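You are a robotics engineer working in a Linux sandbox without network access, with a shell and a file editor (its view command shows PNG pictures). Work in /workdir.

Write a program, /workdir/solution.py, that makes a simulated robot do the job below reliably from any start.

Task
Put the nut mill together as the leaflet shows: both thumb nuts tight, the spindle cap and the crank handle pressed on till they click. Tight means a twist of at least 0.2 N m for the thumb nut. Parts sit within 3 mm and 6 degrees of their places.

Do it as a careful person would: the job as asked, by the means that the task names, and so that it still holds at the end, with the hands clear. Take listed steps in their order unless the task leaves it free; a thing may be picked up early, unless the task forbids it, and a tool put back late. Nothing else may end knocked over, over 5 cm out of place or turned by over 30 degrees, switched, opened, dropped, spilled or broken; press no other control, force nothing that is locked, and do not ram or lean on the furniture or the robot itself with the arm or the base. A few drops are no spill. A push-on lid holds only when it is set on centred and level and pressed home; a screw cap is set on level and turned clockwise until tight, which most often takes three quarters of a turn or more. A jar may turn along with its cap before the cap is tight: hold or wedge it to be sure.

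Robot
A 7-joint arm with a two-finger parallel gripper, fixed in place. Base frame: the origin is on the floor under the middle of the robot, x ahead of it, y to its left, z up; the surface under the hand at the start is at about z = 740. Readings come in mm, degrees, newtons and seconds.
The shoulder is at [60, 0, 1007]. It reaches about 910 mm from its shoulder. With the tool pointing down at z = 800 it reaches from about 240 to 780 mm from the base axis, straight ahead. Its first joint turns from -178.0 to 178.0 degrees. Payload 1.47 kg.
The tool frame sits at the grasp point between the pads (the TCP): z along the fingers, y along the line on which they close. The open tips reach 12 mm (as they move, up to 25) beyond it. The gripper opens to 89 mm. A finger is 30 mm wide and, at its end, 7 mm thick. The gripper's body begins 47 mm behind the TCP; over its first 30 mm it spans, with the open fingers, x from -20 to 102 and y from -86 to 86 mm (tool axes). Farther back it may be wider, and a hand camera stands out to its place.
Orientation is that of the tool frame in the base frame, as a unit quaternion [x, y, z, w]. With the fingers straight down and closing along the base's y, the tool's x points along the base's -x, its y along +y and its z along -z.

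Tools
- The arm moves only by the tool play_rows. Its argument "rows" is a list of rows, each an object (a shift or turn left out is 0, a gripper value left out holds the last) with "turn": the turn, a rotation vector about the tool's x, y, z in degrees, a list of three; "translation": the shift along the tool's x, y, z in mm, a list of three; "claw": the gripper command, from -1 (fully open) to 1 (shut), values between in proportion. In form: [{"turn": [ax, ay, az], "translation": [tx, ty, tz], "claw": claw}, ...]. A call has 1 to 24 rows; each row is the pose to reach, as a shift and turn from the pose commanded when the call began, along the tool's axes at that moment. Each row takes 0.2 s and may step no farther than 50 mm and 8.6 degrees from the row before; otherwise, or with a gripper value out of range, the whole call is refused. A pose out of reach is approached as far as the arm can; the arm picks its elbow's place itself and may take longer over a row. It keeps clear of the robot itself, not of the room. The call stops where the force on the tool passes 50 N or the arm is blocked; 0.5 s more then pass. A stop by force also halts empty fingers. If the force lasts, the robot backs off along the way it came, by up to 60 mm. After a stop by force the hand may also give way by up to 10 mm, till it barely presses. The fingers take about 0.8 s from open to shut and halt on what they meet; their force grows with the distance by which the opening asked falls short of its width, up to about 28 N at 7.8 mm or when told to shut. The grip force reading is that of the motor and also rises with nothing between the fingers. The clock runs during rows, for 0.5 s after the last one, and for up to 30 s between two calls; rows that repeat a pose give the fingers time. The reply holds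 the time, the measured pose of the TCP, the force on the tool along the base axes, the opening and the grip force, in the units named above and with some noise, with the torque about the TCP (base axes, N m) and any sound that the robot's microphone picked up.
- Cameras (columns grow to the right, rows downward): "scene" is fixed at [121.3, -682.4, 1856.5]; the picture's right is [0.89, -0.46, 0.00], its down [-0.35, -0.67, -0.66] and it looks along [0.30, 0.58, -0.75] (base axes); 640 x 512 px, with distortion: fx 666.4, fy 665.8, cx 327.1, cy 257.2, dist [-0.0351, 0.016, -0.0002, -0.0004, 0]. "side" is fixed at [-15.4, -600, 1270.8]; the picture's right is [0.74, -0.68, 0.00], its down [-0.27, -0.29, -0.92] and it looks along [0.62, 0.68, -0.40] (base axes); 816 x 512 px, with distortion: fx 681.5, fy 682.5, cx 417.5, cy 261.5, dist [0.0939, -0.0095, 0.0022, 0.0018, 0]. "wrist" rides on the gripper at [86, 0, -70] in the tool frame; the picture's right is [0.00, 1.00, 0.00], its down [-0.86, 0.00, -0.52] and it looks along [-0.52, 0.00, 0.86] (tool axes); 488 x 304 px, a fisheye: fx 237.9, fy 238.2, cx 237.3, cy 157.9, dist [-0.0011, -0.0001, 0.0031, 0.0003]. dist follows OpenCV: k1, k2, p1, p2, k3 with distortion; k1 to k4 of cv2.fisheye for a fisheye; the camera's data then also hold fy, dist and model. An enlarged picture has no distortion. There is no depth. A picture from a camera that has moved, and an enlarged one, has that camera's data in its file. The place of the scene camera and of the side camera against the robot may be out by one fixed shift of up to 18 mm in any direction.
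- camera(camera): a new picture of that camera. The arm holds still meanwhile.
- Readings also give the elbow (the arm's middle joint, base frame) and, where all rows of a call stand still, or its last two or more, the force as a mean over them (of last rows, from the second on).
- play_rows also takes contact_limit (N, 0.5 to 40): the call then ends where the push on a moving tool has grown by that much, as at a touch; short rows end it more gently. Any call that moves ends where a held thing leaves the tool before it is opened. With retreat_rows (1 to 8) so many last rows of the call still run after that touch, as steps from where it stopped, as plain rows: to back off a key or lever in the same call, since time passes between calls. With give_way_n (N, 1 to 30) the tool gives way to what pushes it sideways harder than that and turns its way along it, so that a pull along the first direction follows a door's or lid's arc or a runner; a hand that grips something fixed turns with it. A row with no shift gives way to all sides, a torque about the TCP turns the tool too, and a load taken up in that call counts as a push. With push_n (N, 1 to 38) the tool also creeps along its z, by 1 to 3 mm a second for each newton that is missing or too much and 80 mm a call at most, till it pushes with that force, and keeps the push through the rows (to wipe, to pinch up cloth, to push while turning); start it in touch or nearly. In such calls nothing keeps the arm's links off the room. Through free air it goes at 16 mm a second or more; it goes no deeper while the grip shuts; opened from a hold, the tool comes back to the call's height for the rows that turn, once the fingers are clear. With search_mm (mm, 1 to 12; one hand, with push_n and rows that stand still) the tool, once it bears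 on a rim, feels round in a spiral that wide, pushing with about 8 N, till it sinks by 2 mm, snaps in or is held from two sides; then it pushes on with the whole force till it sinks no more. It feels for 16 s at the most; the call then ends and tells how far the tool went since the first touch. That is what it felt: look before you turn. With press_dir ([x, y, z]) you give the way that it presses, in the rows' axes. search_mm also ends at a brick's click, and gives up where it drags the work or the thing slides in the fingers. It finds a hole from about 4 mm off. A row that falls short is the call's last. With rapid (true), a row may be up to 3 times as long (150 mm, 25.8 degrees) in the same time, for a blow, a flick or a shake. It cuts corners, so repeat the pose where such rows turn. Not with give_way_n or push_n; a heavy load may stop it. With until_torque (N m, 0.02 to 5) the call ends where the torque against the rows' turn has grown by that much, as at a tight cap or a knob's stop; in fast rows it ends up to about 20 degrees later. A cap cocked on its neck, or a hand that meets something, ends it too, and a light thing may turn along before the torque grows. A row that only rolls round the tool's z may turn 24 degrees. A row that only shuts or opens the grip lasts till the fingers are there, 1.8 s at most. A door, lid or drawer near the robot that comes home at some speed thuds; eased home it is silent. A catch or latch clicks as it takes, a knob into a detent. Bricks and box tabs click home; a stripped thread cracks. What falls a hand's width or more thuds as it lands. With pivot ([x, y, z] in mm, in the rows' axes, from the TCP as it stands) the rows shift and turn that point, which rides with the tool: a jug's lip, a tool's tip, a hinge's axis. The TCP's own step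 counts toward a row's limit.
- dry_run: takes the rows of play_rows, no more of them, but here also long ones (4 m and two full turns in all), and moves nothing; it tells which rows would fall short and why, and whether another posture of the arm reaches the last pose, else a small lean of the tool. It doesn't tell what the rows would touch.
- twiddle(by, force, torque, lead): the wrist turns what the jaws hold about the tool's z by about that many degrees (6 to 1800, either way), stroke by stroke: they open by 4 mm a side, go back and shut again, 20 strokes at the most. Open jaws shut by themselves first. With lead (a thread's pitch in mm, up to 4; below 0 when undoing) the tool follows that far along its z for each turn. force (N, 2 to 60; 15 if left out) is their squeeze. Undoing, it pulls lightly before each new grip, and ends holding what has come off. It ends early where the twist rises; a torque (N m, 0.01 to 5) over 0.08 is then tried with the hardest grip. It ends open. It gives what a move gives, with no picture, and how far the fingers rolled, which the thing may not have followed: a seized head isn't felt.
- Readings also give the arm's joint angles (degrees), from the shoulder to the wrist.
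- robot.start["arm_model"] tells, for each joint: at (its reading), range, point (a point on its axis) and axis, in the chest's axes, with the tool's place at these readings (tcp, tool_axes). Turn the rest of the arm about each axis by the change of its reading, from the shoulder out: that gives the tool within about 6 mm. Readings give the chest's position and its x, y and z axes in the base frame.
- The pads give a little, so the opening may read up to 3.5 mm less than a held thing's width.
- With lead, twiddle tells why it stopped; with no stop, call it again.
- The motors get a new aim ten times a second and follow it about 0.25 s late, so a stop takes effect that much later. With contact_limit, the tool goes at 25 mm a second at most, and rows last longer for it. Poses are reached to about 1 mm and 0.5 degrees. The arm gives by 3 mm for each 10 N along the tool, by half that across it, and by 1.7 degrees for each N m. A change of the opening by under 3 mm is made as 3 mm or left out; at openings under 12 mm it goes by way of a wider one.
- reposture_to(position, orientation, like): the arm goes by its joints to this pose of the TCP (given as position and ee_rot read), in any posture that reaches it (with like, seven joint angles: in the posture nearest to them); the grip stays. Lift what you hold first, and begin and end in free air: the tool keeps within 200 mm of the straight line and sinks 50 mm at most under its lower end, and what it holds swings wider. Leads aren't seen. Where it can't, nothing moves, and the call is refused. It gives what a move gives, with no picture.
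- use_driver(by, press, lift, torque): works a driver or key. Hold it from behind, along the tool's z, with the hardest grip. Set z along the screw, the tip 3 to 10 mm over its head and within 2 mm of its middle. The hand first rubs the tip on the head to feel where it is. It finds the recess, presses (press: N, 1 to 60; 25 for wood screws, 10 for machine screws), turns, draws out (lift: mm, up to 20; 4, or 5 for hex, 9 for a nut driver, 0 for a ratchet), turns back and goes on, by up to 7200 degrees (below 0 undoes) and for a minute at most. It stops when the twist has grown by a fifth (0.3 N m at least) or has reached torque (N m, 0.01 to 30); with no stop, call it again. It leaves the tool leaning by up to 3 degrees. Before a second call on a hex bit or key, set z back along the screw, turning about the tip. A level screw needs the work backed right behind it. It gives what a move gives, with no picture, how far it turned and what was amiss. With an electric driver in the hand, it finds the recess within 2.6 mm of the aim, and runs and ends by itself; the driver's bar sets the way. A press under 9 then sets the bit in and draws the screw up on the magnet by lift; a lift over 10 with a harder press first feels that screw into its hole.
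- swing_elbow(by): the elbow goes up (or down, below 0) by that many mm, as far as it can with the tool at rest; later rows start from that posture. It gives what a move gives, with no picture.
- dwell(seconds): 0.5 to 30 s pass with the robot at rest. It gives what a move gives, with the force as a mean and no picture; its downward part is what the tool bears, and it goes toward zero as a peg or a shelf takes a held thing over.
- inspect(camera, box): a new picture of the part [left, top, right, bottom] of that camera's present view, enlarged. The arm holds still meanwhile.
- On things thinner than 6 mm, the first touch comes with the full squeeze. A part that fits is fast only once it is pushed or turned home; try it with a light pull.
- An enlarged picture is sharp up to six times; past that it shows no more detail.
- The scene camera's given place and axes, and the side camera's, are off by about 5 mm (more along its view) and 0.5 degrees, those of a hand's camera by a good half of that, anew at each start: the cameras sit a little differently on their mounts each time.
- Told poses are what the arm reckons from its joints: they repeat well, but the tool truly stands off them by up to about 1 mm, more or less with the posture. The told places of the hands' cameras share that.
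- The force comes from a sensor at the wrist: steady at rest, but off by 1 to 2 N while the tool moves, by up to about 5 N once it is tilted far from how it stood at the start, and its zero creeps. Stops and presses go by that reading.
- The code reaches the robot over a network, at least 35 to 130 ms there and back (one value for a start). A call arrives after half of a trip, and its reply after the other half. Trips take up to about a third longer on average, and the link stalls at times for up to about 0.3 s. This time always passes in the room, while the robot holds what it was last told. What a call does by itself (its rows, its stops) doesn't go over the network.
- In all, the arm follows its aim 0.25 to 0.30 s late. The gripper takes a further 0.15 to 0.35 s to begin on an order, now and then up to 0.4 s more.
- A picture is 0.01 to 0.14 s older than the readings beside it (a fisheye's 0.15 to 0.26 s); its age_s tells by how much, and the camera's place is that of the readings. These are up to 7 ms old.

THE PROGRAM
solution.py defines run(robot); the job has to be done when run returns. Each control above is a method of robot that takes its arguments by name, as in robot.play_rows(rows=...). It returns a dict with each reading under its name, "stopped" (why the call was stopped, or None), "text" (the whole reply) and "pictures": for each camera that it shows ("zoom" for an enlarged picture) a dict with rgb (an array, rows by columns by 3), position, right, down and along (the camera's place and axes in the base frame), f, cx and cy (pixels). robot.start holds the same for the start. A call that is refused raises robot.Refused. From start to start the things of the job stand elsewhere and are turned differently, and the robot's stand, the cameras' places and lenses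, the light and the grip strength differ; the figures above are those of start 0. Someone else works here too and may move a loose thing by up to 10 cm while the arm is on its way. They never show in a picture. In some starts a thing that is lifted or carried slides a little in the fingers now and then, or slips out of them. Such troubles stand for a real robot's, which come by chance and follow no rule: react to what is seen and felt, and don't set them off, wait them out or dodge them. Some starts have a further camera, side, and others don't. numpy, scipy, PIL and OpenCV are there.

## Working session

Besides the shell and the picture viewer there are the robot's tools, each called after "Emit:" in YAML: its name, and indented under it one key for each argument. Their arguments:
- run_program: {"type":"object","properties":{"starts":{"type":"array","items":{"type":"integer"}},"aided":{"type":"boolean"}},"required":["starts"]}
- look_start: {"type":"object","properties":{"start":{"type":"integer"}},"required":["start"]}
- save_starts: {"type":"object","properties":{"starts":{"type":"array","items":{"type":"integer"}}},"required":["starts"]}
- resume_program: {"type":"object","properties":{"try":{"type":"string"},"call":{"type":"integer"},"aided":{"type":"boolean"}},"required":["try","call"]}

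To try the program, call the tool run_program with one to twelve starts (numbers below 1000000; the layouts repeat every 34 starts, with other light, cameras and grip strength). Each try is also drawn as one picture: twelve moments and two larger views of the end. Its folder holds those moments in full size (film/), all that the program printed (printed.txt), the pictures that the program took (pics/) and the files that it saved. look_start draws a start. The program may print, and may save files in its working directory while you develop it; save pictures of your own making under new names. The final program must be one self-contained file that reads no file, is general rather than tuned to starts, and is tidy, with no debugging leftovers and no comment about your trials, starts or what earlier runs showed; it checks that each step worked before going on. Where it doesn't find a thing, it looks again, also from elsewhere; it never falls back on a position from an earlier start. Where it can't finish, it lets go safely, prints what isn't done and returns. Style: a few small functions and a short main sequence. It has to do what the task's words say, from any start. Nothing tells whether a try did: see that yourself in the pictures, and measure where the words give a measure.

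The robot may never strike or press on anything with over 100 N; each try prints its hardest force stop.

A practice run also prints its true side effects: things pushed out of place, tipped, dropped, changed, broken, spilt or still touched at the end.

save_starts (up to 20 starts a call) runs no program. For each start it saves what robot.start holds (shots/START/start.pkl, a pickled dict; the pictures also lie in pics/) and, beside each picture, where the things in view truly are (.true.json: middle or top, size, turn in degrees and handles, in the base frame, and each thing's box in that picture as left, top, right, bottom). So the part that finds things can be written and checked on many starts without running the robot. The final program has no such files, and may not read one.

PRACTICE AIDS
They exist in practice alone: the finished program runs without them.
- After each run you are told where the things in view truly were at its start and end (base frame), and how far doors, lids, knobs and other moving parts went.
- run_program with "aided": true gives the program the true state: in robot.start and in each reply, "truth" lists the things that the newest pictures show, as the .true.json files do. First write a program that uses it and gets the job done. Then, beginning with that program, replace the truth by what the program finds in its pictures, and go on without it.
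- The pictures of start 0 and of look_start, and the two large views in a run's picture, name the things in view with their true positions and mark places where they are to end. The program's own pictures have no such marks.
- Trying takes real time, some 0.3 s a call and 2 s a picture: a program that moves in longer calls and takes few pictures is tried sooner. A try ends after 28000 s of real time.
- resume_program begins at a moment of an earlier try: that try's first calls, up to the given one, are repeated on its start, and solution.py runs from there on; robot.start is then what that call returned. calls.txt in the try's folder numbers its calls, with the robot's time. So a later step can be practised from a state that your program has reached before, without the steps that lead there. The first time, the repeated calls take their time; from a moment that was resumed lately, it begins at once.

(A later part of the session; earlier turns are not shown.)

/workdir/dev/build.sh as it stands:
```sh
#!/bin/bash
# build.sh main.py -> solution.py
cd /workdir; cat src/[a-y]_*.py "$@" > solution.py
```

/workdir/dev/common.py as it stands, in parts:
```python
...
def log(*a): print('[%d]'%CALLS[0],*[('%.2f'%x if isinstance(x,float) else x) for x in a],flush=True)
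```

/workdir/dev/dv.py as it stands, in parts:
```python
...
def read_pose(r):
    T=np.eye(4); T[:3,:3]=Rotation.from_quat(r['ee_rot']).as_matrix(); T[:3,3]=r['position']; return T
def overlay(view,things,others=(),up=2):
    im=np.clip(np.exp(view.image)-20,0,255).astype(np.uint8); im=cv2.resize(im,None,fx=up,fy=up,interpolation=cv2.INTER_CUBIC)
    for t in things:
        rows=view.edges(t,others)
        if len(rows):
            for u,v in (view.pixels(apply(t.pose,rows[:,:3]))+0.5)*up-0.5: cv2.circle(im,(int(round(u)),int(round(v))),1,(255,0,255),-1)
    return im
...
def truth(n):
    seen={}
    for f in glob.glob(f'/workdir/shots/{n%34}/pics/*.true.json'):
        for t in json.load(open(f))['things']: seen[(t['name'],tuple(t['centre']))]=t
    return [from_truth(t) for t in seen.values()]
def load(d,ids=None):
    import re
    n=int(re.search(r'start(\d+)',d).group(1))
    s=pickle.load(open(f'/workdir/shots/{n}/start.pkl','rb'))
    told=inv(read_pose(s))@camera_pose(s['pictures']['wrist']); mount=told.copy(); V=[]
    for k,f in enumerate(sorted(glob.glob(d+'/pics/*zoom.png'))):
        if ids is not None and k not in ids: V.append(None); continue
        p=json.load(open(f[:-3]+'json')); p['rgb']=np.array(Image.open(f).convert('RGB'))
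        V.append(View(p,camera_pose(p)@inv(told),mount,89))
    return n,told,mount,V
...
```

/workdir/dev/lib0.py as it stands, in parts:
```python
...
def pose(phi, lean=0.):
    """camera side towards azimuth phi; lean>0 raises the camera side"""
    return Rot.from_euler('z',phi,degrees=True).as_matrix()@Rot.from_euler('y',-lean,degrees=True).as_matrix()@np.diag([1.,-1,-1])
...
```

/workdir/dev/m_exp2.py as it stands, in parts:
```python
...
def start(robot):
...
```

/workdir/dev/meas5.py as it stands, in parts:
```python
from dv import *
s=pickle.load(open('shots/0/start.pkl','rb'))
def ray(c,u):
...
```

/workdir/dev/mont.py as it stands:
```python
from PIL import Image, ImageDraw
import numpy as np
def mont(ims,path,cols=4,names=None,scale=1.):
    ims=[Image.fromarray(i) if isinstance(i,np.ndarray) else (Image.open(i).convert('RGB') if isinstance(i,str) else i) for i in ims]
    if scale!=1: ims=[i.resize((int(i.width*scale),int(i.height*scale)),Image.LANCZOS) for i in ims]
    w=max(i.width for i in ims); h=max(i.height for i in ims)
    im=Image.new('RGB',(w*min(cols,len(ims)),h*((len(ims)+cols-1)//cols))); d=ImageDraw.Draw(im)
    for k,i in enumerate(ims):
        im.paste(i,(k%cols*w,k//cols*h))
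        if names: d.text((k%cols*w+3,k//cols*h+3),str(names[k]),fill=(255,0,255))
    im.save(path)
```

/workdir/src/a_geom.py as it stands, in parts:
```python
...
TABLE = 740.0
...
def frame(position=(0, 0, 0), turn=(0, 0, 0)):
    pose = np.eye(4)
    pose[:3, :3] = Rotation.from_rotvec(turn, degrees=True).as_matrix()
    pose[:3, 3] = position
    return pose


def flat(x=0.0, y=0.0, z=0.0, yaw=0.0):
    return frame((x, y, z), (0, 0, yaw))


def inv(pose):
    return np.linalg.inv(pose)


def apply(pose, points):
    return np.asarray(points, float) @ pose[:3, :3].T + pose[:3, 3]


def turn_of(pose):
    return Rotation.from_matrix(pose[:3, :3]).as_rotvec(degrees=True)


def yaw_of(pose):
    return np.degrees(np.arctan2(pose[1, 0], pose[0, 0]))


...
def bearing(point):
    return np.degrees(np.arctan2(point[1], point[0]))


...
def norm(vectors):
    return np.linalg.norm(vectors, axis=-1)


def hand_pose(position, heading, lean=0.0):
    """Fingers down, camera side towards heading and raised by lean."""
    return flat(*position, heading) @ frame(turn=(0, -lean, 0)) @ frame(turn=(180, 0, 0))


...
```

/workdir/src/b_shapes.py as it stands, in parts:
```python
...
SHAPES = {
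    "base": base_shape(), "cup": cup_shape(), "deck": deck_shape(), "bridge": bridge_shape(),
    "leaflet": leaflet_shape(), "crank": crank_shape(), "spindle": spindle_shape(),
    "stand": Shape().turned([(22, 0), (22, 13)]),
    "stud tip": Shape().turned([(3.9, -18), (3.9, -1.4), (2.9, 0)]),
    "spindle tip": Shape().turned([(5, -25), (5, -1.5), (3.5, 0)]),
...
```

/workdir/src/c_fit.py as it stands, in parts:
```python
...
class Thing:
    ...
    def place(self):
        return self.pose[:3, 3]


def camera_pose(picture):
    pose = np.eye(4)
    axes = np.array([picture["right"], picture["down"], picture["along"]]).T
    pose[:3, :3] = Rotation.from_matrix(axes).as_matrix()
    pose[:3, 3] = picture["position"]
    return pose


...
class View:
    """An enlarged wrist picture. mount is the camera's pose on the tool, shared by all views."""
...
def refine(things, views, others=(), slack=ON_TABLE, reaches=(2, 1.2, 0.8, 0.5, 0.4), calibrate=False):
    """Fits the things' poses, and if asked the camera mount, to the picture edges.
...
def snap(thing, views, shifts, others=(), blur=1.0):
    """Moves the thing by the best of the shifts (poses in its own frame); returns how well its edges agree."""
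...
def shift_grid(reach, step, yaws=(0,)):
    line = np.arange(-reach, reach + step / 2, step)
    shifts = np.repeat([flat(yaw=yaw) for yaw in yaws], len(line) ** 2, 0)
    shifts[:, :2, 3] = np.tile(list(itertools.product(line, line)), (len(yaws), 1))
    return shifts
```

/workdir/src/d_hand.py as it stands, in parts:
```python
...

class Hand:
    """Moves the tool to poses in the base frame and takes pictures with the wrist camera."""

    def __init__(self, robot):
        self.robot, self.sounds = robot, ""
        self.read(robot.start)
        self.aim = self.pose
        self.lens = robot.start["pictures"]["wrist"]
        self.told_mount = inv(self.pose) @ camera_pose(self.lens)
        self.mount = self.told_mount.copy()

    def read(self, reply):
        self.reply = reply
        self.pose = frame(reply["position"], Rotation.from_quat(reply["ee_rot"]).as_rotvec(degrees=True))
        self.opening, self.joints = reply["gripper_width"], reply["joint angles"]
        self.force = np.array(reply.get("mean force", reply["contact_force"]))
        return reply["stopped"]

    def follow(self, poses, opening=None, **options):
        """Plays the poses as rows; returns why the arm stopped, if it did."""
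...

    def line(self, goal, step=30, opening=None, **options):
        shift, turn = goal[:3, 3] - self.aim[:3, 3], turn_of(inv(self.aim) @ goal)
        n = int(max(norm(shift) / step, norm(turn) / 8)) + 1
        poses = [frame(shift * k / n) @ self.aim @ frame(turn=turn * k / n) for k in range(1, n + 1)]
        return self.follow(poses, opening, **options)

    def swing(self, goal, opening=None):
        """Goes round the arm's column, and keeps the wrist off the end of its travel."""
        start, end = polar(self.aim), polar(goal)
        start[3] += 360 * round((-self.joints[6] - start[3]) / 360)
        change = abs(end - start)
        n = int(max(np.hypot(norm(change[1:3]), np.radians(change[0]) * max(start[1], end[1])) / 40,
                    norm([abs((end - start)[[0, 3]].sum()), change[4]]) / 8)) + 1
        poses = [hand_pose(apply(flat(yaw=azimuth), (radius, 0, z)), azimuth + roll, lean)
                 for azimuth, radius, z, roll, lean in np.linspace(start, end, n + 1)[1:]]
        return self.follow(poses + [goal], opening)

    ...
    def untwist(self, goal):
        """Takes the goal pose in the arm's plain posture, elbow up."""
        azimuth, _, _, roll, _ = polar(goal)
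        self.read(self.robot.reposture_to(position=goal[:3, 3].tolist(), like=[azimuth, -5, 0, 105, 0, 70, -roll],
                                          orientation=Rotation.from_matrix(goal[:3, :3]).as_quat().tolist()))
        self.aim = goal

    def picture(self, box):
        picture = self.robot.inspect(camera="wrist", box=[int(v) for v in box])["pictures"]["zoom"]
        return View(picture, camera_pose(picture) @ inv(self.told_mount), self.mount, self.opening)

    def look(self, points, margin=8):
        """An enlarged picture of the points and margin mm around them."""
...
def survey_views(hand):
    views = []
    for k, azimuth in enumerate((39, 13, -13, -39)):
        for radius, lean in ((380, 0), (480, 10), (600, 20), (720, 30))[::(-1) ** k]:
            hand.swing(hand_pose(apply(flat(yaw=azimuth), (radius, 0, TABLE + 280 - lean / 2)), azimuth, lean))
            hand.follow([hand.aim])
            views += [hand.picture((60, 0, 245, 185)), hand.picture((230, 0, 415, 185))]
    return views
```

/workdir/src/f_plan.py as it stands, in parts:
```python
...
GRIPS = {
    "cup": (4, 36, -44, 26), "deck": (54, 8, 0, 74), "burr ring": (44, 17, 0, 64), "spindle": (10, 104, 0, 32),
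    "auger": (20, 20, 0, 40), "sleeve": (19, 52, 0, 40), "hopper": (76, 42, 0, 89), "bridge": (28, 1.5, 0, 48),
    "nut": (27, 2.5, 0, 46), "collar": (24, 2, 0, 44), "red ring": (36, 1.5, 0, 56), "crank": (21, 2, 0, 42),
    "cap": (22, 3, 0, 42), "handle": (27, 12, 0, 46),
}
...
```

```bash
cd /workdir; head -50 runs/008_start0/printed.txt | cut -c1-230
```

```text
[1] cup plan 3.95 [ 36.22 521.11 799.99  71.78   0.  ] [ 15.1  490.76 809.99  73.9    0.  ]
[3]    elbow [ 26.3  -1.   14.1 107.7   0.2  73.3 -67.5] [95.0, 32.2, 1301.0] -> [ 26.3  -1.   14.1 107.6   0.2  73.3 -67.5] [95.0, 32.2, 1301.0] ['out of reach, approached as far as the arm can: row 1']
[4]    high cup sc 0.74 q 0.64 d(tool) [ 0.15 -1.32  0.  ] turn [-0.    0.   -0.19]
[9]    at cup sc 0.71 q 0.82 d(tool) [ 0.2  -0.43 -0.  ] turn [0.   0.   0.44]
[11]    grip None 4.90 27.10 [-0.01 -0.22  0.62] in tool [-0.25 43.75 60.35]
[12]    gripped cup sc 0.72 q 0.78 d(tool) [ 0.07  1.08 -0.  ] turn [0.   0.   0.04]
[15]    lifted None 4.90 [ 0.11 -0.1  -0.77] []
[18]    high base sc 0.67 q 0.92 d(tool) [0.42 0.73 0.  ] turn [ 0.   -0.    0.18]
[21]    held cup sc 0.29 q 0.50 d(tool) [ 1.68 -1.74  0.28] turn [-0.29 -0.05 -1.91]
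[22]    low base sc 0.65 q 0.86 d(tool) [0.49 0.1  0.  ] turn [-0.    0.   -0.08]
[24]    err [-0.19 -0.28  0.24] [-0.13  0.05 -0.38]
[25]    err2 [0.21 1.02] [-0.05  0.45  0.11]
[27]     to 58 stopped in row 5: the force on the tool changed by as much a z 68.7 xy [0.31 0.62] f [-0.79 -0.12 -0.29] tq [0.03, 0.02, -0.02] 4.90 ["stopped in row 5: the force on the tool changed by as much as was asked; the com
[29]     slide stopped in row 4: the force on the tool changed by as much a z 68.6 xy [0.21 0.42] f [-0.75  0.01 -0.06] tq [-0.01, 0.03, -0.02] 4.90 ["stopped in row 4: the force on the tool changed by as much as was asked; the co
[34]    after cup sc 0.55 q 0.59 d(tool) [-3.15 -1.3  -0.01] turn [ 0.   -0.    1.66]
[35]     in base [ 3.18 -1.21 10.  ] [('base', [516.0, 129.0, 825.0], [740.0, 910.0], 0, -91.0), ('cup', [504.0, 129.0, 814.0], [775.0, 852.0], 24, -89.0)]
[35] saved
[35] deck plan 4.76 [ 23.84 739.95 769.64  36.16   0.  ] [ 13.86 534.21 833.64  45.24  -0.  ]
[37]    elbow [ 23.8  43.2   5.4  44.3  -3.9  92.3 -32.9] [277.0, 101.0, 1184.9] -> [ 23.7  43.2   5.4  44.4  -3.9  92.2 -32.9] [276.0, 101.1, 1184.9] ['out of reach, approached as far as the arm can: row 1']
[38]    high deck sc 0.72 q 0.78 d(tool) [0.13 0.15 0.  ] turn [ 0.    0.   -0.41]
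[43]    at deck sc 0.65 q 0.77 d(tool) [ 0.52 -0.04  0.  ] turn [ 0.    0.   -0.07]
[45]    grip None 53.50 28.20 [-0.11 -0.48  0.63] in tool [-0.41  0.66 30.3 ]
[46]    gripped deck sc 0.62 q 0.79 d(tool) [-0.59  1.41  0.  ] turn [ 0.   -0.    0.64]
[49]    lifted None 52.80 [ 0.12 -0.25 -4.02] []
[52]    high base sc 0.62 q 0.82 d(tool) [-0.62 -0.05 -0.01] turn [ 0.   -0.    0.12]
[55]    held deck sc 0.22 q 0.39 d(tool) [ 0.91 -1.44 -0.04] turn [ 0.45 -0.09  2.5 ]
[56]    low base sc 0.76 q 0.95 d(tool) [-0.02 -0.11 -0.  ] turn [ 0.   -0.   -0.02]
[58]    err [-0.57  0.2   0.14] [0.05 0.03 0.28]
[59]    err2 [0.83 0.  ] [ 0.17 -0.43  0.02]
[61]     to 164 stopped in row 5: the force on the tool changed by as much a z 177.2 xy [ 0.63 -0.2 ] f [0.18 0.02 1.46] tq [0.1, 0.05, -0.01] 52.80 ["stopped in row 5: the force on the tool changed by as much as was asked; the co
[66]    after deck sc 0.10 q 0.33 d(tool) [0.62 3.79 0.  ] turn [0.   0.   1.17]
[67]     in base [ 1.53  3.53 64.  ] [('base', [516.0, 129.0, 825.0], [740.0, 910.0], 0, -91.0), ('deck', [518.0, 127.0, 921.0], [910.0, 931.0], 0, -90.0)]
[67] saved
[67] burr ring plan 7.13 [ 11.58 398.92 780.06  44.42   0.  ] [ 13.83 533.64 850.06  45.37  -0.  ]
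[69]    elbow [ 10.4 -27.3   2.5 132.4   1.3  74.7 -43.7] [-27.0, -13.8, 1291.1] -> [ 10.4 -27.2   2.5 132.3   1.3  74.8 -43.7] [-25.9, -13.0, 1291.9] ['out of reach, approached as far as the arm can: row 1']
[70]    high burr ring sc 0.64 q 0.79 d(tool) [-0.14 -0.08 -0.  ] turn [ 0. -0.  0.]
[75]    at burr ring sc 0.68 q 0.86 d(tool) [ 0.53 -0.09  0.  ] turn [0. 0. 0.]
[77]    grip None 43.80 27.70 [ 0.   -0.4   0.17] in tool [ 1.11  0.23 39.9 ]
[78]    gripped burr ring sc 0.65 q 0.90 d(tool) [-0.1   1.67  0.  ] turn [ 0. -0. -0.]
[81]    lifted None 43.80 [-0.18 -0.39 -1.47] []
[84]    high base sc 0.32 q 0.51 d(tool) [-0.36 -0.07 -0.  ] turn [-0.   -0.   -0.04]
[87]    held burr ring sc 0.51 q 0.57 d(tool) [-1.39  0.04 -0.05] turn [ 0.34 -0.34 -0.  ]
[88]    low base sc 0.42 q 0.63 d(tool) [-1.16 -1.18 -0.  ] turn [-0.    0.   -0.09]
[90]    err [ 1.91  2.49 21.04] [ 2.23 -0.3  -0.18]
[91]    err2 [1.81 2.29] [ 2.18 -0.2   0.07]
[93]     to 80 stopped in row 5: the force on the tool changed by as much a z 114.6 xy [1.91 2.49] f [ 10.54  -0.01 -32.43] tq [-0.06, 0.03, -0.07] 43.00 ['stops so far: 2, the hardest at 52 N', "stopped in row 5: the force on the
[98]    after burr ring sc 0.49 q 0.52 d(tool) [2.86 1.5  0.09] turn [-0. -0.  0.]
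[99]     in base [-1.72  2.74 70.  ] [('base', [517.0, 129.0, 825.0], [740.0, 910.0], 0, -91.0), ('burr ring', [518.0, 132.0, 867.0], [849.0, 886.0], 8, -133.0)]
[99] saved
[99] spindle plan 1.70 [ 14.94 744.99 875.32   2.06   0.  ] [ 13.8  531.69 932.32   0.26  -0.  ]
```

```bash
cd /workdir; python3 -c "
import sys,glob; sys.path.insert(0,'dev')
from mont import *
f=[x for x in sorted(glob.glob('runs/008_start0/o*.png')) if 'gripped' in x or 'held' in x]
print(f)
f=f[:6]
mont([f[0],f[2],f[4],f[1],f[3],f[5]],'pics/m1.png',3,[x[-22:] for x in [f[0],f[2],f[4],f[1],f[3],f[5]]])
"; grep -E "gripped|held" runs/008_start0/printed.txt | cut -c1-150; sed -n 1,36p runs/008_start0/calls.txt | tr '\n' ';'
```

```text
['runs/008_start0/o012_gripped_cup.png', 'runs/008_start0/o021_held_cup.png', 'runs/008_start0/o046_gripped_deck.png', 'runs/008_start0/o055_held_deck.png', 'runs/008_start0/o078_gripped_burr_ring.png', 'runs/008_start0/o087_held_burr_ring.png', 'runs/008_start0/o110_gripped_spindle.png', 'runs/008_start0/o119_held_spindle.png', 'runs/008_start0/o142_gripped_auger.png', 'runs/008_start0/o151_held_auger.png', 'runs/008_start0/o177_gripped_sleeve.png', 'runs/008_start0/o186_held_sleeve.png', 'runs/008_start0/o210_gripped_sleeve.png', 'runs/008_start0/o219_held_sleeve.png', 'runs/008_start0/o245_gripped_hopper.png', 'runs/008_start0/o254_held_hopper.png', 'runs/008_start0/o277_gripped_bridge.png', 'runs/008_start0/o286_held_bridge.png', 'runs/008_start0/o309_gripped_nut.png', 'runs/008_start0/o318_held_nut.png']
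[12]    gripped cup sc 0.72 q 0.78 d(tool) [ 0.07  1.08 -0.  ] turn [0.   0.   0.04]
[21]    held cup sc 0.29 q 0.50 d(tool) [ 1.68 -1.74  0.28] turn [-0.29 -0.05 -1.91]
[46]    gripped deck sc 0.62 q 0.79 d(tool) [-0.59  1.41  0.  ] turn [ 0.   -0.    0.64]
[55]    held deck sc 0.22 q 0.39 d(tool) [ 0.91 -1.44 -0.04] turn [ 0.45 -0.09  2.5 ]
[78]    gripped burr ring sc 0.65 q 0.90 d(tool) [-0.1   1.67  0.  ] turn [ 0. -0. -0.]
[87]    held burr ring sc 0.51 q 0.57 d(tool) [-1.39  0.04 -0.05] turn [ 0.34 -0.34 -0.  ]
[110]    gripped spindle sc 0.45 q 0.61 d(tool) [ 0.    0.85 -0.01] turn [-0.  0.  0.]
[119]    held spindle sc 0.41 q 0.59 d(tool) [-1.48  0.02 -0.02] turn [-0.03  0.06 -0.  ]
[142]    gripped auger sc 0.48 q 0.71 d(tool) [-1.53  0.48  0.  ] turn [ 0. -0.  0.]
[151]    held auger sc 0.49 q 0.73 d(tool) [0.23 0.96 0.12] turn [-0.02  0.07 -0.  ]
[177]    gripped sleeve sc 0.75 q 0.68 d(tool) [-0.15  2.74  0.02] turn [-0. -0. -0.]
[186]    held sleeve sc 0.67 q 0.89 d(tool) [-2.35  0.44 -0.37] turn [-0.42 -0.11 -0.  ]
[210]    gripped sleeve sc 0.77 q 0.86 d(tool) [-0.24  0.56  0.  ] turn [0. 0. 0.]
[219]    held sleeve sc 0.38 q 0.66 d(tool) [-0.61  1.64  0.07] turn [-0.28  0.25  0.  ]
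[245]    gripped hopper sc 0.62 q 0.79 d(tool) [ 0.58  4.38 -0.  ] turn [ 0. -0. -0.]
[254]    held hopper sc 0.67 q 0.78 d(tool) [-0.67  0.27 -0.14] turn [0.15 0.01 0.  ]
[277]    gripped bridge sc 0.75 q 0.93 d(tool) [ 0.19 -0.55  0.  ] turn [-0.    0.    0.38]
[286]    held bridge sc 0.25 q 0.50 d(tool) [-1.75  0.3  -0.1 ] turn [-0.33 -0.23 -1.78]
[309]    gripped nut sc 0.73 q 0.97 d(tool) [ 0.02  0.73 -0.  ] turn [-0. -0. -0.]
[318]    held nut sc 0.30 q 0.74 d(tool) [-2.99  0.09 -0.17] turn [ 0.45 -1.36 -0.  ]
1 3.6 s reposture_to;2 7.3 s play_rows;3 8.2 s swing_elbow;4 8.3 s inspect;5 10.6 s play_rows;6 11.4 s play_rows;7 13.2 s play_rows;8 14.1 s play_rows;9 14.2 s inspect;10 15.9 s play_rows;11 17.0 s dwell;12 17.1 s inspect;13 18.8 s play_rows;14 20.9 s play_rows;15 22.0 s dwell;16 23.8 s play_rows;17 24.7 s play_rows;18 24.8 s inspect;19 26.9 s play_rows;20 27.7 s play_rows;21 27.8 s inspect;22 28.1 s inspect;23 29.2 s play_rows;24 30.3 s dwell;25 31.5 s play_rows;26 33.0 s play_rows;27 34.1 s dwell;28 35.5 s play_rows;29 36.5 s dwell;30 37.8 s play_rows;31 38.6 s play_rows;32 40.5 s play_rows;33 42.5 s play_rows;34 42.6 s inspect;35 43.1 s camera;36 46.3 s play_rows;
```

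View /workdir/pics/m1.png

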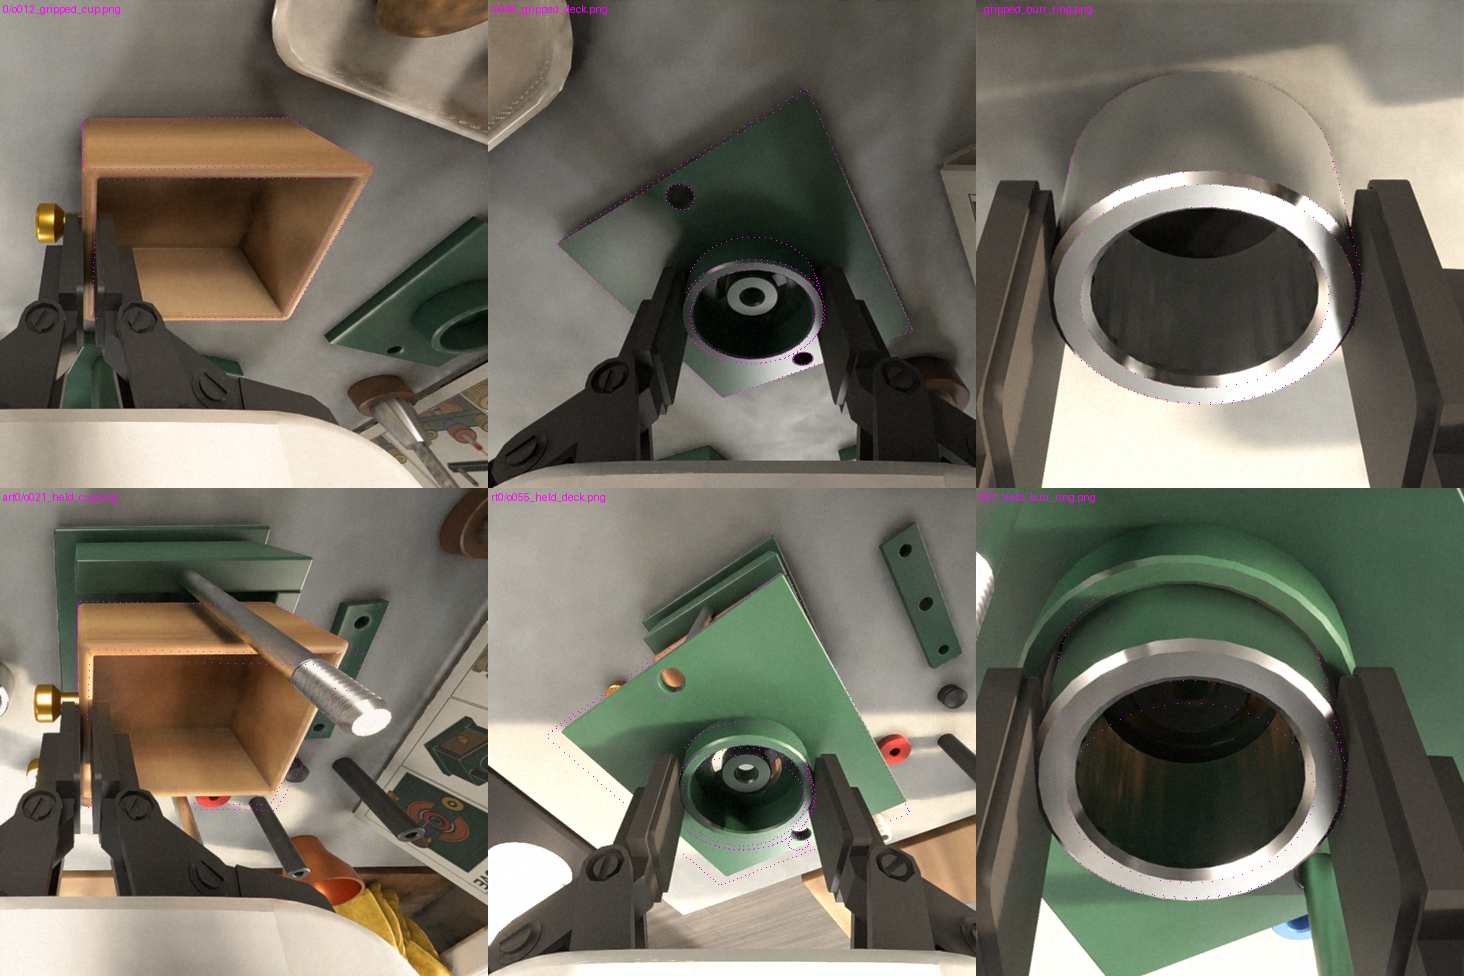

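```bash
cd /workdir; ls runs/008_start0/pics | sed -n 1,16p | tr '\n' ' '; cat runs/008_start0/pics/*12_zoom.json | head -c 600; echo; cat > dev/t_slide.py <<'E'
exec(open('dev/dv.py').read())
import re,time
d='runs/008_start0'
s=pickle.load(open('shots/0/start.pkl','rb')); told=inv(read_pose(s))@camera_pose(s['pictures']['wrist'])
mount=frame((84.8,-3.56,-70.81))@frame(turn=turn_of(told))@frame(turn=(.09,-.14,.13))
Z=sorted(glob.glob(d+'/pics/*zoom.png')); O=sorted(glob.glob(d+'/o*.png')); assert len(Z)==len(O)
def view(k,op):
    p=json.load(open(Z[k][:-3]+'json')); p['rgb']=np.array(Image.open(Z[k]).convert('RGB')); return View(p,camera_pose(p)@inv(told),mount,op)
T=truth(0); ims=[]
for t in T: t.pose=frame((1.8,-1.9,0))@t.pose
for k,f in enumerate(O):
    if 'gripped' not in f: continue
    kind=f.split('gripped_')[1][:-4].replace('_',' '); w=GRIPS[kind][0]
    v=view(k,w); t=min([x for x in T if x.kind==kind],key=lambda x:norm(x.place[:2]-v.tool[:2,3]))
    snap(t,[v],shift_grid(5,.5,(-2,-1,0,1,2)),(),.6); q0=refine([t],[v],reaches=(1,.7,.5,.4))
    held=inv(v.tool)@t.pose
    a=Thing(kind,t.pose.copy()); refine([a],[v],slack=(3,3,3,3,3,3),reaches=(.7,.5,.4,.4)); bias=inv(v.tool)@a.pose@inv(held)
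    v=view(k+2,w); t.pose=v.tool@held; t0=time.time()
    S=np.array([inv(held)@frame((x,0,z+20),(0,p,0))@frame((0,0,-20))@held for x in np.arange(-4,4.1,.8) for z in np.arange(-4,13,1) for p in range(-9,10,3)])
    sc=snap(t,[v],S,(),.8); q=refine([t],[v],slack=(3,3,3,3,3,3),reaches=(1.5,1,.7,.5,.4,.4))
    m=inv(v.tool)@t.pose
    print(kind,'q0 %.2f'%q0,'held',held[:3,3],'bias',(bias@held-held)[:3,3],turn_of(bias),'| sc %.2f q %.2f'%(sc,q),'slide',(m-held)[:3,3],turn_of(m@inv(held)),'%.1fs'%(time.time()-t0))
    ims.append(overlay(v,[t],(),1))
mont(ims,'pics/m1.png',4,scale=.8)
E
python3 dev/t_slide.py
```

```text
000_scene.json 000_scene.png 000_side.json 000_side.png 000_wrist.json 000_wrist.png 005_zoom.json 005_zoom.png 011_zoom.json 011_zoom.png 014_zoom.json 014_zoom.png 022_zoom.json 022_zoom.png 025_zoom.json 025_zoom.png {"position": [666.4, 166.9, 836.1], "right": [0.9961, 0.0884, -0.0064], "down": [0.0793, -0.8562, 0.5105], "along": [0.0397, -0.5091, -0.8598], "f": 445.4, "cx": 210.3, "cy": 179.9, "age_s": 0.202}
cup q0 0.79 held [ 0.56 42.19 60.83] bias [ 0.23 -0.42 -0.49] [ 0.3  -0.01  0.22] | sc 0.60 q 0.72 slide [-0.75 -0.84  6.79] [ 0.71 -0.87 -0.19] 0.1s
deck q0 0.79 held [-1.53 -1.72 30.63] bias [ 0.    0.03 -0.02] [-0.21  0.01 -0.05] | sc 0.49 q 0.57 slide [-0.01 -0.14  7.94] [-0.04  1.26 -0.33] 0.1s
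burr ring q0 0.90 held [ 0.38 -1.64 40.37] bias [-0.22  0.03  0.11] [-0.06 -0.25 -0.  ] | sc 0.76 q 0.89 slide [-1.92  0.19 -0.73] [-0.64 -7.66 -0.05] 0.1s
spindle q0 0.57 held [ -5.35  -1.59 128.43] bias [ 0.04 -0.34 -1.06] [ 0.26 -0.52  0.  ] | sc 0.53 q 0.65 slide [ 1.68  0.4  -5.25] [-0.18 -0.66  0.  ] 0.1s
auger q0 0.69 held [-4.41 -1.91 44.19] bias [ 0.43  0.31 -0.5 ] [-0.79  0.33  0.  ] | sc 0.48 q 0.74 slide [ 0.24  0.39 -0.99] [-1.05 -5.57 -0.05] 0.1s
sleeve q0 0.71 held [-1.89 -2.06 77.21] bias [-0.03  0.57 -0.49] [-0.66 -0.52 -0.  ] | sc 0.67 q 0.88 slide [ 0.22  0.28 -0.77] [-0.37 -0.56 -0.  ] 0.1s
sleeve q0 0.88 held [-3.69 -2.01 76.  ] bias [ 0.3  -0.29 -0.52] [ 0.39 -0.28 -0.  ] | sc 0.74 q 0.95 slide [ 0.26 -0.22 -0.41] [ 0.29 -0.32 -0.  ] 0.1s
hopper q0 0.79 held [-1.7  -1.69 59.92] bias [ 0.07  0.03 -0.05] [-0.05  0.04  0.  ] | sc 0.70 q 0.78 slide [ 0.15 -0.03 -0.07] [0.   0.09 0.  ] 0.1s
bridge q0 0.93 held [-4.46 -1.64 25.68] bias [-0.29  0.01  0.5 ] [ 0.33 -0.13 -0.04] | sc 0.69 q 0.94 slide [-0.28 -0.01  0.95] [0.36 9.15 0.03] 0.1s
nut q0 0.96 held [-2.5  -1.56 25.74] bias [-0.36  0.05  0.25] [-0.14 -0.52  0.  ] | sc 0.65 q 0.97 slide [-0.44  0.07  0.28] [-0.17 -0.75  0.01] 0.1s
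```

```bash
cd /workdir; cat > dev/t_x.py <<'E'
exec(open('dev/dv.py').read())
d='runs/008_start0'
s=pickle.load(open('shots/0/start.pkl','rb')); told=inv(read_pose(s))@camera_pose(s['pictures']['wrist'])
print(told[:3,3],turn_of(told))
for r in ('008','007','006'):
    p=json.load(open(f'runs/{r}_start0/pics/000_wrist.json')); print(r,p['position'],p['along'])
print(s['pictures']['wrist']['position'],s['position'])
Z=sorted(glob.glob(d+'/pics/*zoom.png')); O=sorted(glob.glob(d+'/o*.png'))
for f in sorted(glob.glob(d+'/state*.pkl')):
    n,h,ts=pickle.load(open(f,'rb'))
    k=[i for i,o in enumerate(O) if '/o%03d'%(n-1) in o]
    if not k: continue
    p=json.load(open(Z[k[0]][:-3]+'json')); m=inv(h['pose'])@camera_pose(p)
    print(n,h['told_mount'][:3,3],h['mount'][:3,3],m[:3,3],turn_of(inv(h['told_mount'])@m))
E
python3 dev/t_x.py
```

```text
[ 84.9   -1.73 -69.7 ] [-24.35 -24.49  87.48]
008 [352.2, 305.3, 1103.5] [0.5175, -0.0004, -0.8557]
007 [352.2, 305.3, 1103.5] [0.5175, -0.0004, -0.8557]
006 [352.2, 305.3, 1103.5] [0.5175, -0.0004, -0.8557]
[ 352.2  305.3 1103.5] [437.1, 307.0, 1033.8]
35 [ 84.9   -1.73 -69.7 ] [ 84.8   -3.56 -70.81] [ 84.89   1.29 -69.58] [-0.1   0.01  0.09]
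67 [ 84.9   -1.73 -69.7 ] [ 84.8   -3.56 -70.81] [ 85.53   2.09 -69.86] [-0.01  0.06  0.12]
99 [ 84.9   -1.73 -69.7 ] [ 84.8   -3.56 -70.81] [ 85.41   2.04 -69.6 ] [-0.05  0.03  0.08]
131 [ 84.9   -1.73 -69.7 ] [ 84.8   -3.56 -70.81] [ 87.2    2.03 -70.06] [0.01 0.14 0.06]
166 [ 84.9   -1.73 -69.7 ] [ 84.8   -3.56 -70.81] [ 86.93   1.71 -69.97] [-0.03  0.05  0.12]
199 [ 84.9   -1.73 -69.7 ] [ 84.8   -3.56 -70.81] [ 85.63   1.47 -69.7 ] [-0.02  0.14  0.06]
234 [ 84.9   -1.73 -69.7 ] [ 84.8   -3.56 -70.81] [ 85.66   1.92 -69.74] [-0.07  0.02  0.12]
266 [ 84.9   -1.73 -69.7 ] [ 84.8   -3.56 -70.81] [ 85.94   1.9  -69.86] [0.01 0.06 0.07]
298 [ 84.9   -1.73 -69.7 ] [ 84.8   -3.56 -70.81] [ 84.49   1.26 -69.98] [0.   0.01 0.09]
```

```bash
cd /workdir; cat > dev/t_x.py <<'E'
exec(open('dev/dv.py').read())
from scipy.optimize import least_squares
d='runs/008_start0'
s=pickle.load(open('shots/0/start.pkl','rb')); P=[(read_pose(s),camera_pose(s['pictures']['wrist']))]; told=inv(P[0][0])@P[0][1]
Z=sorted(glob.glob(d+'/pics/*zoom.png')); O=sorted(glob.glob(d+'/o*.png'))
for f in sorted(glob.glob(d+'/state*.pkl')):
    n,h,ts=pickle.load(open(f,'rb'))
    k=[i for i,o in enumerate(O) if '/o%03d'%(n-1) in o]
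    if k: P.append((h['pose'],camera_pose(json.load(open(Z[k[0]][:-3]+'json')))))
def model(x,T):
    C=T@told@frame(x[:3],x[3:6]); C=C.copy(); C[:3,3]+=x[6:9]; C[:3,:3]=frame(turn=x[9:12])[:3,:3]@C[:3,:3]; return C
def res(x): return np.concatenate([np.r_[(model(x,T)-C)[:3,3],turn_of(inv(C)@model(x,T))*3] for T,C in P]+[x*.01])
r=least_squares(res,np.zeros(12)); M=told@frame(r.x[:3],r.x[3:6])
print('mount',M[:3,3],'axes',M[:3,:3].T.round(4).tolist(),'base shift',r.x[6:9],'base turn',r.x[9:]); print(r.fun[:-12].reshape(-1,6))
for n in range(17):
    s=pickle.load(open(f'shots/{n}/start.pkl','rb')); m=inv(read_pose(s))@camera_pose(s['pictures']['wrist']); print(n,m[:3,3],turn_of(inv(M)@m),s['pictures']['wrist']['f'])
E
python3 dev/t_x.py
```

```text
mount [ 86.22  -0.05 -65.67] axes [[0.0226, 0.9997, 0.001], [-0.8556, 0.0198, -0.5173], [-0.5172, 0.0108, 0.8558]] base shift [ 1.27 -1.61  4.13] base turn [-0.05 -0.   -1.27]
[[-0.05  0.08  0.11  0.04 -0.07  0.11]
 [-0.07 -0.3   0.22  0.15  0.05 -0.07]
 [-0.12  0.18 -0.04 -0.05  0.01 -0.1 ]
 [ 0.03  0.13  0.14 -0.06  0.11  0.  ]
 [-0.13  0.22 -0.26 -0.01 -0.15  0.13]
 [ 0.14 -0.08 -0.16  0.09  0.05 -0.09]
 [ 0.29 -0.27  0.12 -0.02 -0.22  0.09]
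 [-0.09 -0.08  0.07  0.09  0.15 -0.08]
 [ 0.08 -0.03 -0.05 -0.1  -0.01  0.05]
 [-0.08  0.16 -0.14 -0.12  0.09 -0.04]]
0 [ 84.9   -1.73 -69.7 ] [-0.01 -0.68  1.03] 237.9
1 [ 87.     1.77 -69.7 ] [-0.11 -0.74  1.2 ] 237.9
2 [ 86.3    1.87 -69.9 ] [ 0.04 -0.75  1.04] 237.9
3 [ 88.   -0.7 -69.7] [-0.06 -0.58  1.19] 237.9
4 [ 84.7  -0.4 -69.9] [-0.06 -0.58  1.16] 237.9
5 [ 84.6  -0.1 -69.9] [ 0.03 -0.71  1.15] 237.9
6 [ 85.46  -1.1  -69.97] [-0.04 -0.62  0.98] 237.9
7 [ 87.3   -0.93 -69.9 ] [ 0.04 -0.64  1.24] 237.9
8 [ 84.8    0.47 -69.7 ] [-0.02 -0.67  1.12] 237.9
9 [ 85.2    0.47 -69.6 ] [ 0.01 -0.61  1.18] 237.9
10 [ 86.75  -1.75 -69.77] [ 0.03 -0.58  1.07] 237.9
11 [ 85.77  -1.98 -69.57] [-0.01 -0.63  1.2 ] 237.9
12 [ 84.6   -0.43 -69.8 ] [-0.06 -0.63  1.1 ] 237.9
13 [ 88.2   0.7 -70. ] [ 0.06 -0.6   1.15] 237.9
14 [ 87.46   0.58 -69.98] [ 0.08 -0.65  1.27] 237.9
15 [ 87.6   -0.42 -69.8 ] [-0.   -0.69  1.08] 237.9
16 [ 86.1   -1.66 -70.  ] [ 0.11 -0.66  1.15] 237.9
```

```bash
cd /workdir; cat > dev/t_x.py <<'E'
exec(open('dev/dv.py').read())
d='runs/008_start0'
s=pickle.load(open('shots/0/start.pkl','rb')); told=inv(read_pose(s))@camera_pose(s['pictures']['wrist']); told[:3,3]=(86.2,-.05,-69.7)
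nominal=np.eye(4); nominal[:3,:3]=Rotation.from_matrix(np.array([[0,1,0],[-.856,0,-.517],[-.517,0,.856]]).T).as_matrix(); nominal[:3,3]=(86,0,-70)
print(turn_of(inv(nominal)@told))
mount=nominal.copy()
Z=sorted(glob.glob(d+'/pics/*zoom.png')); O=sorted(glob.glob(d+'/o*.png'))
def view(k,op):
    p=json.load(open(Z[k][:-3]+'json')); p['rgb']=np.array(Image.open(Z[k]).convert('RGB')); return View(p,frame((-1.27,1.61,0))@camera_pose(p)@inv(told),mount,op)
T=truth(0); things=[]; V=[]
for k,f in enumerate(O):
    if '_at_' not in f: continue
    kind=f.split('_at_')[1][:-4].replace('_',' '); v=view(k,GRIPS[kind][3]); v2=view(k-1,GRIPS[kind][3])
    t=min([x for x in T if x.kind==kind],key=lambda x:norm(x.place[:2]-v.tool[:2,3])); p=t.pose.copy()
    snap(t,[v],shift_grid(5,.5,(-2,-1,0,1,2)),(),.6); q=refine([t],[v],reaches=(1,.7,.5,.4)); a=t.pose.copy()
    snap(t,[v2],shift_grid(5,.5,(-2,-1,0,1,2)),(),.6); q2=refine([t],[v2],reaches=(1,.7,.5,.4)); b=t.pose.copy()
    v3=view(k+1,GRIPS[kind][0]); snap(t,[v3],shift_grid(5,.5,(-2,-1,0,1,2)),(),.6); q3=refine([t],[v3],reaches=(1,.7,.5,.4))
    print(kind,'heading %.0f'%(bearing(v.tool[:3,1])+90),'at-truth',(a-p)[:2,3],'high-truth',(b-p)[:2,3],'high-at in tool',(inv(v.tool)@(b-a))[:2,3],'gripped',(inv(v3.tool)@t.pose)[:3,3],'%.2f %.2f %.2f'%(q,q2,q3))
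E
python3 dev/t_x.py
```

```text
[-0.03 -0.06 -0.11]
cup heading 108 at-truth [0.45 0.36] high-truth [1.81 0.03] high-at in tool [-0.73  1.19] gripped [ 2.06 45.83 60.84] 0.77 0.59 0.83
deck heading 60 at-truth [ 3.45 -0.62] high-truth [ 3.14 -2.04] high-at in tool [-1.38  0.45] gripped [-0.    2.37 30.64] 0.65 0.78 0.77
burr ring heading 56 at-truth [ 2.75 -0.83] high-truth [ 2.75 -2.27] high-at in tool [-1.19  0.81] gripped [ 2.13  2.39 40.38] 0.82 0.78 0.88
spindle heading 17 at-truth [ 1.62 -2.11] high-truth [ 1.44 -2.68] high-at in tool [-0.33  0.5 ] gripped [ -3.66   2.57 128.43] 0.67 0.66 0.63
auger heading -24 at-truth [ 1.37 -3.61] high-truth [-1.   -3.57] high-at in tool [-2.18  0.92] gripped [-2.55  1.16 44.2 ] 0.65 0.38 0.61
sleeve heading -6 at-truth [ 1.26 -3.15] high-truth [-0.03 -3.85] high-at in tool [-1.2   0.83] gripped [ 0.1   1.76 77.23] 0.86 0.86 0.60
sleeve heading -56 at-truth [-1.04 -1.98] high-truth [-2.46 -1.35] high-at in tool [-1.31  0.82] gripped [-1.71  2.11 76.02] 0.91 0.76 0.83
hopper heading 8 at-truth [ 0.4  -2.66] high-truth [-0.07 -3.51] high-at in tool [-0.59  0.78] gripped [-0.08  2.36 59.93] 0.71 0.99 0.69
bridge heading 95 at-truth [2.33 0.48] high-truth [ 3.37 -0.38] high-at in tool [-0.94  0.96] gripped [-3.06  2.4  25.67] 0.86 0.92 0.73
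nut heading -24 at-truth [-0.03 -2.95] high-truth [-1.63 -3.47] high-at in tool [-1.24  1.13] gripped [-0.65  2.4  25.73] 0.96 0.79 0.96
```

```bash
cd /workdir; grep -ihE "left|leaves|slip|thud|click" runs/008_start0/printed.txt | cut -c1-250 | head; python3 - <<'E'
exec(open('dev/dv.py').read())
for n in range(17):
    s=pickle.load(open(f'shots/{n}/start.pkl','rb')); T=truth(n); b=[t for t in T if t.kind=='base'][0]
    P=np.array([t.place for t in T]); az=np.degrees(np.arctan2(P[:,1],P[:,0])); r=norm(P[:,:2])
    print(n,np.array(s['position']).round(0),np.array(s['joint angles']).round(0),'base',b.place.round(0),round(yaw_of(b.pose)),'r %.0f..%.0f az %.0f..%.0f'%(r.min(),r.max(),az.min(),az.max()),len(T),np.array(s['chest position']).round(0))
E
cat dev/m_survey.py
```

```text
0 [ 437.  307. 1034.] [  37.    1.    2.  104.    0.   74. -141.] base [516. 129. 740.] -91 r 398..757 az -17..35 16 [   0.   -0. 1007.]
1 [ 392.   -2. 1048.] [  82.  -61.  -49.  127.  -42.  100. -136.] base [438.  68. 740.] 107 r 443..830 az -23..24 16 [   0.   -0. 1007.]
2 [ 468. -209. 1084.] [-29.  -4.   2. 102.   0.  82. 153.] base [596. 113. 740.] -2 r 337..811 az -14..37 16 [   0.    0. 1007.]
3 [ 408.  345. 1058.] [  43.    2.    2.  100.   -0.   78. -135.] base [530. 110. 740.] -90 r 348..750 az -15..32 16 [   0.   -0. 1007.]
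4 [ 407.   47. 1081.] [  81.  -47.  -48.  120.  -33.   95. -139.] base [530.  60. 740.] -90 r 345..765 az -32..29 16 [   0.    0. 1007.]
5 [ 374.  118. 1092.] [  69.  -36.  -34.  122.  -19.   89. -139.] base [533.   9. 740.] -91 r 347..791 az -33..21 16 [   0.   -0. 1007.]
6 [ 407.   54. 1060.] [  82.  -48.  -49.  123.  -34.   92. -137.] base [593.  10. 740.] -97 r 405..814 az -23..24 16 [  -0.    0. 1007.]
7 [ 408.   26. 1035.] [  78.  -50.  -51.  127.  -36.   90. -140.] base [574.  91. 740.] -86 r 417..786 az -16..31 16 [   0.   -0. 1007.]
8 [ 410.  -92. 1043.] [-34. -24.  16. 127.   6.  76. 159.] base [564. -27. 740.] -141 r 429..858 az -46..2 16 [   0.   -0. 1007.]
9 [ 481.  -13. 1008.] [  83.  -40.  -67.  119.  -36.   81. -152.] base [577. 153. 740.] -89 r 390..806 az -11..32 16 [  -0.   -0. 1007.]
10 [ 313. -312. 1067.] [-49. -15.  -1. 116.  -0.  79. 130.] base [527. 128. 740.] -94 r 380..773 az -23..34 16 [   0.   -0. 1007.]
11 [ 511.  -51. 1009.] [  97.  -60.  -69.  110.  -55.   97. -145.] base [574. 161. 740.] 80 r 407..808 az -11..33 16 [   0.    0. 1007.]
12 [ 448.   58. 1071.] [  85.  -39.  -55.  115.  -31.   90. -143.] base [564. 126. 740.] 18 r 428..838 az -12..28 16 [   0.   -0. 1007.]
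13 [ 438.   13. 1034.] [  80.  -46.  -56.  123.  -37.   88. -144.] base [520. 136. 740.] -86 r 320..735 az -12..36 16 [  -0.    0. 1007.]
14 [ 372.  121. 1100.] [  70.  -35.  -34.  120.  -19.   90. -139.] base [598.  68. 740.] 169 r 364..847 az -25..24 16 [   0.    0. 1007.]
15 [ 289.  276. 1046.] [  50.  -24.    0.  127.    0.   77. -130.] base [610.  61. 740.] 1 r 383..805 az -24..33 16 [   0.    0. 1007.]
16 [ 391.  -24. 1086.] [  68.  -50.  -45.  121.  -33.   97. -149.] base [527.  -4. 740.] -89 r 358..748 az -32..31 16 [   0.   -0. 1007.]
import pickle
np.set_printoptions(precision=2, suppress=True, linewidth=200)
def run(robot):
    h=Hand(robot)
    h.untwist(hand_pose((420,0,1060),0)); print(h.joints)
    v=survey_views(h); print(h.joints, [round(x.focal) for x in v[:2]])
    T=[t for t in robot.start['truth'] if t['name']=='nut mill base']
    if T:
        t=T[0]; B=flat(*t['centre'][:2],TABLE,t['yaw']); az=bearing(t['centre'])
        for roll in (-135,-45,45,135):
            h.swing(hand_pose(apply(flat(*t['centre'][:2],0,az+roll),(30,0,TABLE+230)),az+roll,0)); h.follow([h.aim])
            h.look(apply(B,SHAPES['base'].skin)); print(h.joints)
        for w in (89,30):
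            h.set_opening(w); h.follow([h.aim])
            for s in ((-1,1) if w>50 else (0,)): h.look(apply(h.pose,[(x,s*w/2,z) for x in(-16,16) for z in (tip_reach(w),tip_reach(w)-40)]),8 if s else 20)
            print(h.opening)
```

```bash
cd /workdir; python3 - <<'E'
p='src/d_hand.py'; s=open(p).read()
s=s.replace('''        self.told_mount = inv(self.pose) @ camera_pose(self.lens)
        self.mount = self.told_mount.copy()
''','''        self.mount = inv(self.pose) @ camera_pose(self.lens)
''')
s=s.replace('''        return self.follow(poses, opening, **options)
''','''        return self.follow(poses + [goal] * rest, opening, **options)
''').replace("def line(self, goal, step=30, opening=None, **options):","def line(self, goal, step=30, opening=None, rest=2, **options):")
s=s.replace("return self.follow(poses + [goal], opening)","return self.follow(poses + [goal] * 2, opening)")
s=s.replace("return View(picture, camera_pose(picture) @ inv(self.told_mount), self.mount, self.opening)","SHOTS.append((self.pose, self.opening))  # dev\n        return View(picture, self.pose, self.mount, self.opening)")
s=s.replace("TABLE + 280 - lean / 2","TABLE + 310").replace("            hand.follow([hand.aim])\n","")
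s=s.replace("class Hand:","SHOTS = []  # dev\nclass Hand:")
open(p,'w').write(s)
E
cat > dev/m_survey.py <<'E'
def run(robot):
    h=Hand(robot); told=h.mount.copy()
    h.line(frame((0,0,TABLE+360-h.aim[2,3]))@h.aim,rest=0)
    h.untwist(hand_pose(apply(flat(yaw=39),(380,0,TABLE+360)),39)); log(np.array(h.joints))
    v=survey_views(h); log(np.array(h.joints), [round(x.focal) for x in v[:2]])
    h.read(robot.swing_elbow(by=200)); log(np.array(h.joints))
    t=[t for t in robot.start['truth'] if t['name']=='nut mill base'][0]; B=flat(*t['centre'][:2],TABLE,t['yaw']); az=bearing(t['centre'])
    h.swing(hand_pose((*t['centre'][:2],TABLE+310),az))
    for roll,z in ((-135,230),(-45,300),(45,230),(135,300)):
        h.swing(hand_pose(apply(flat(*t['centre'][:2],0,az+roll),(30,0,TABLE+z)),az+roll,0))
        h.look(apply(B,SHAPES['base'].skin)); p=h.pose; h.follow([h.aim]); log((h.pose-p)[:3,3],turn_of(inv(p)@h.pose),(h.pose-h.aim)[:3,3])
    pickle.dump((told,SHOTS),open('shots.pkl','wb'))
E
dev/build.sh dev/common.py dev/m_survey.py; python3 -c "import solution"
```

```text
(no output)
```

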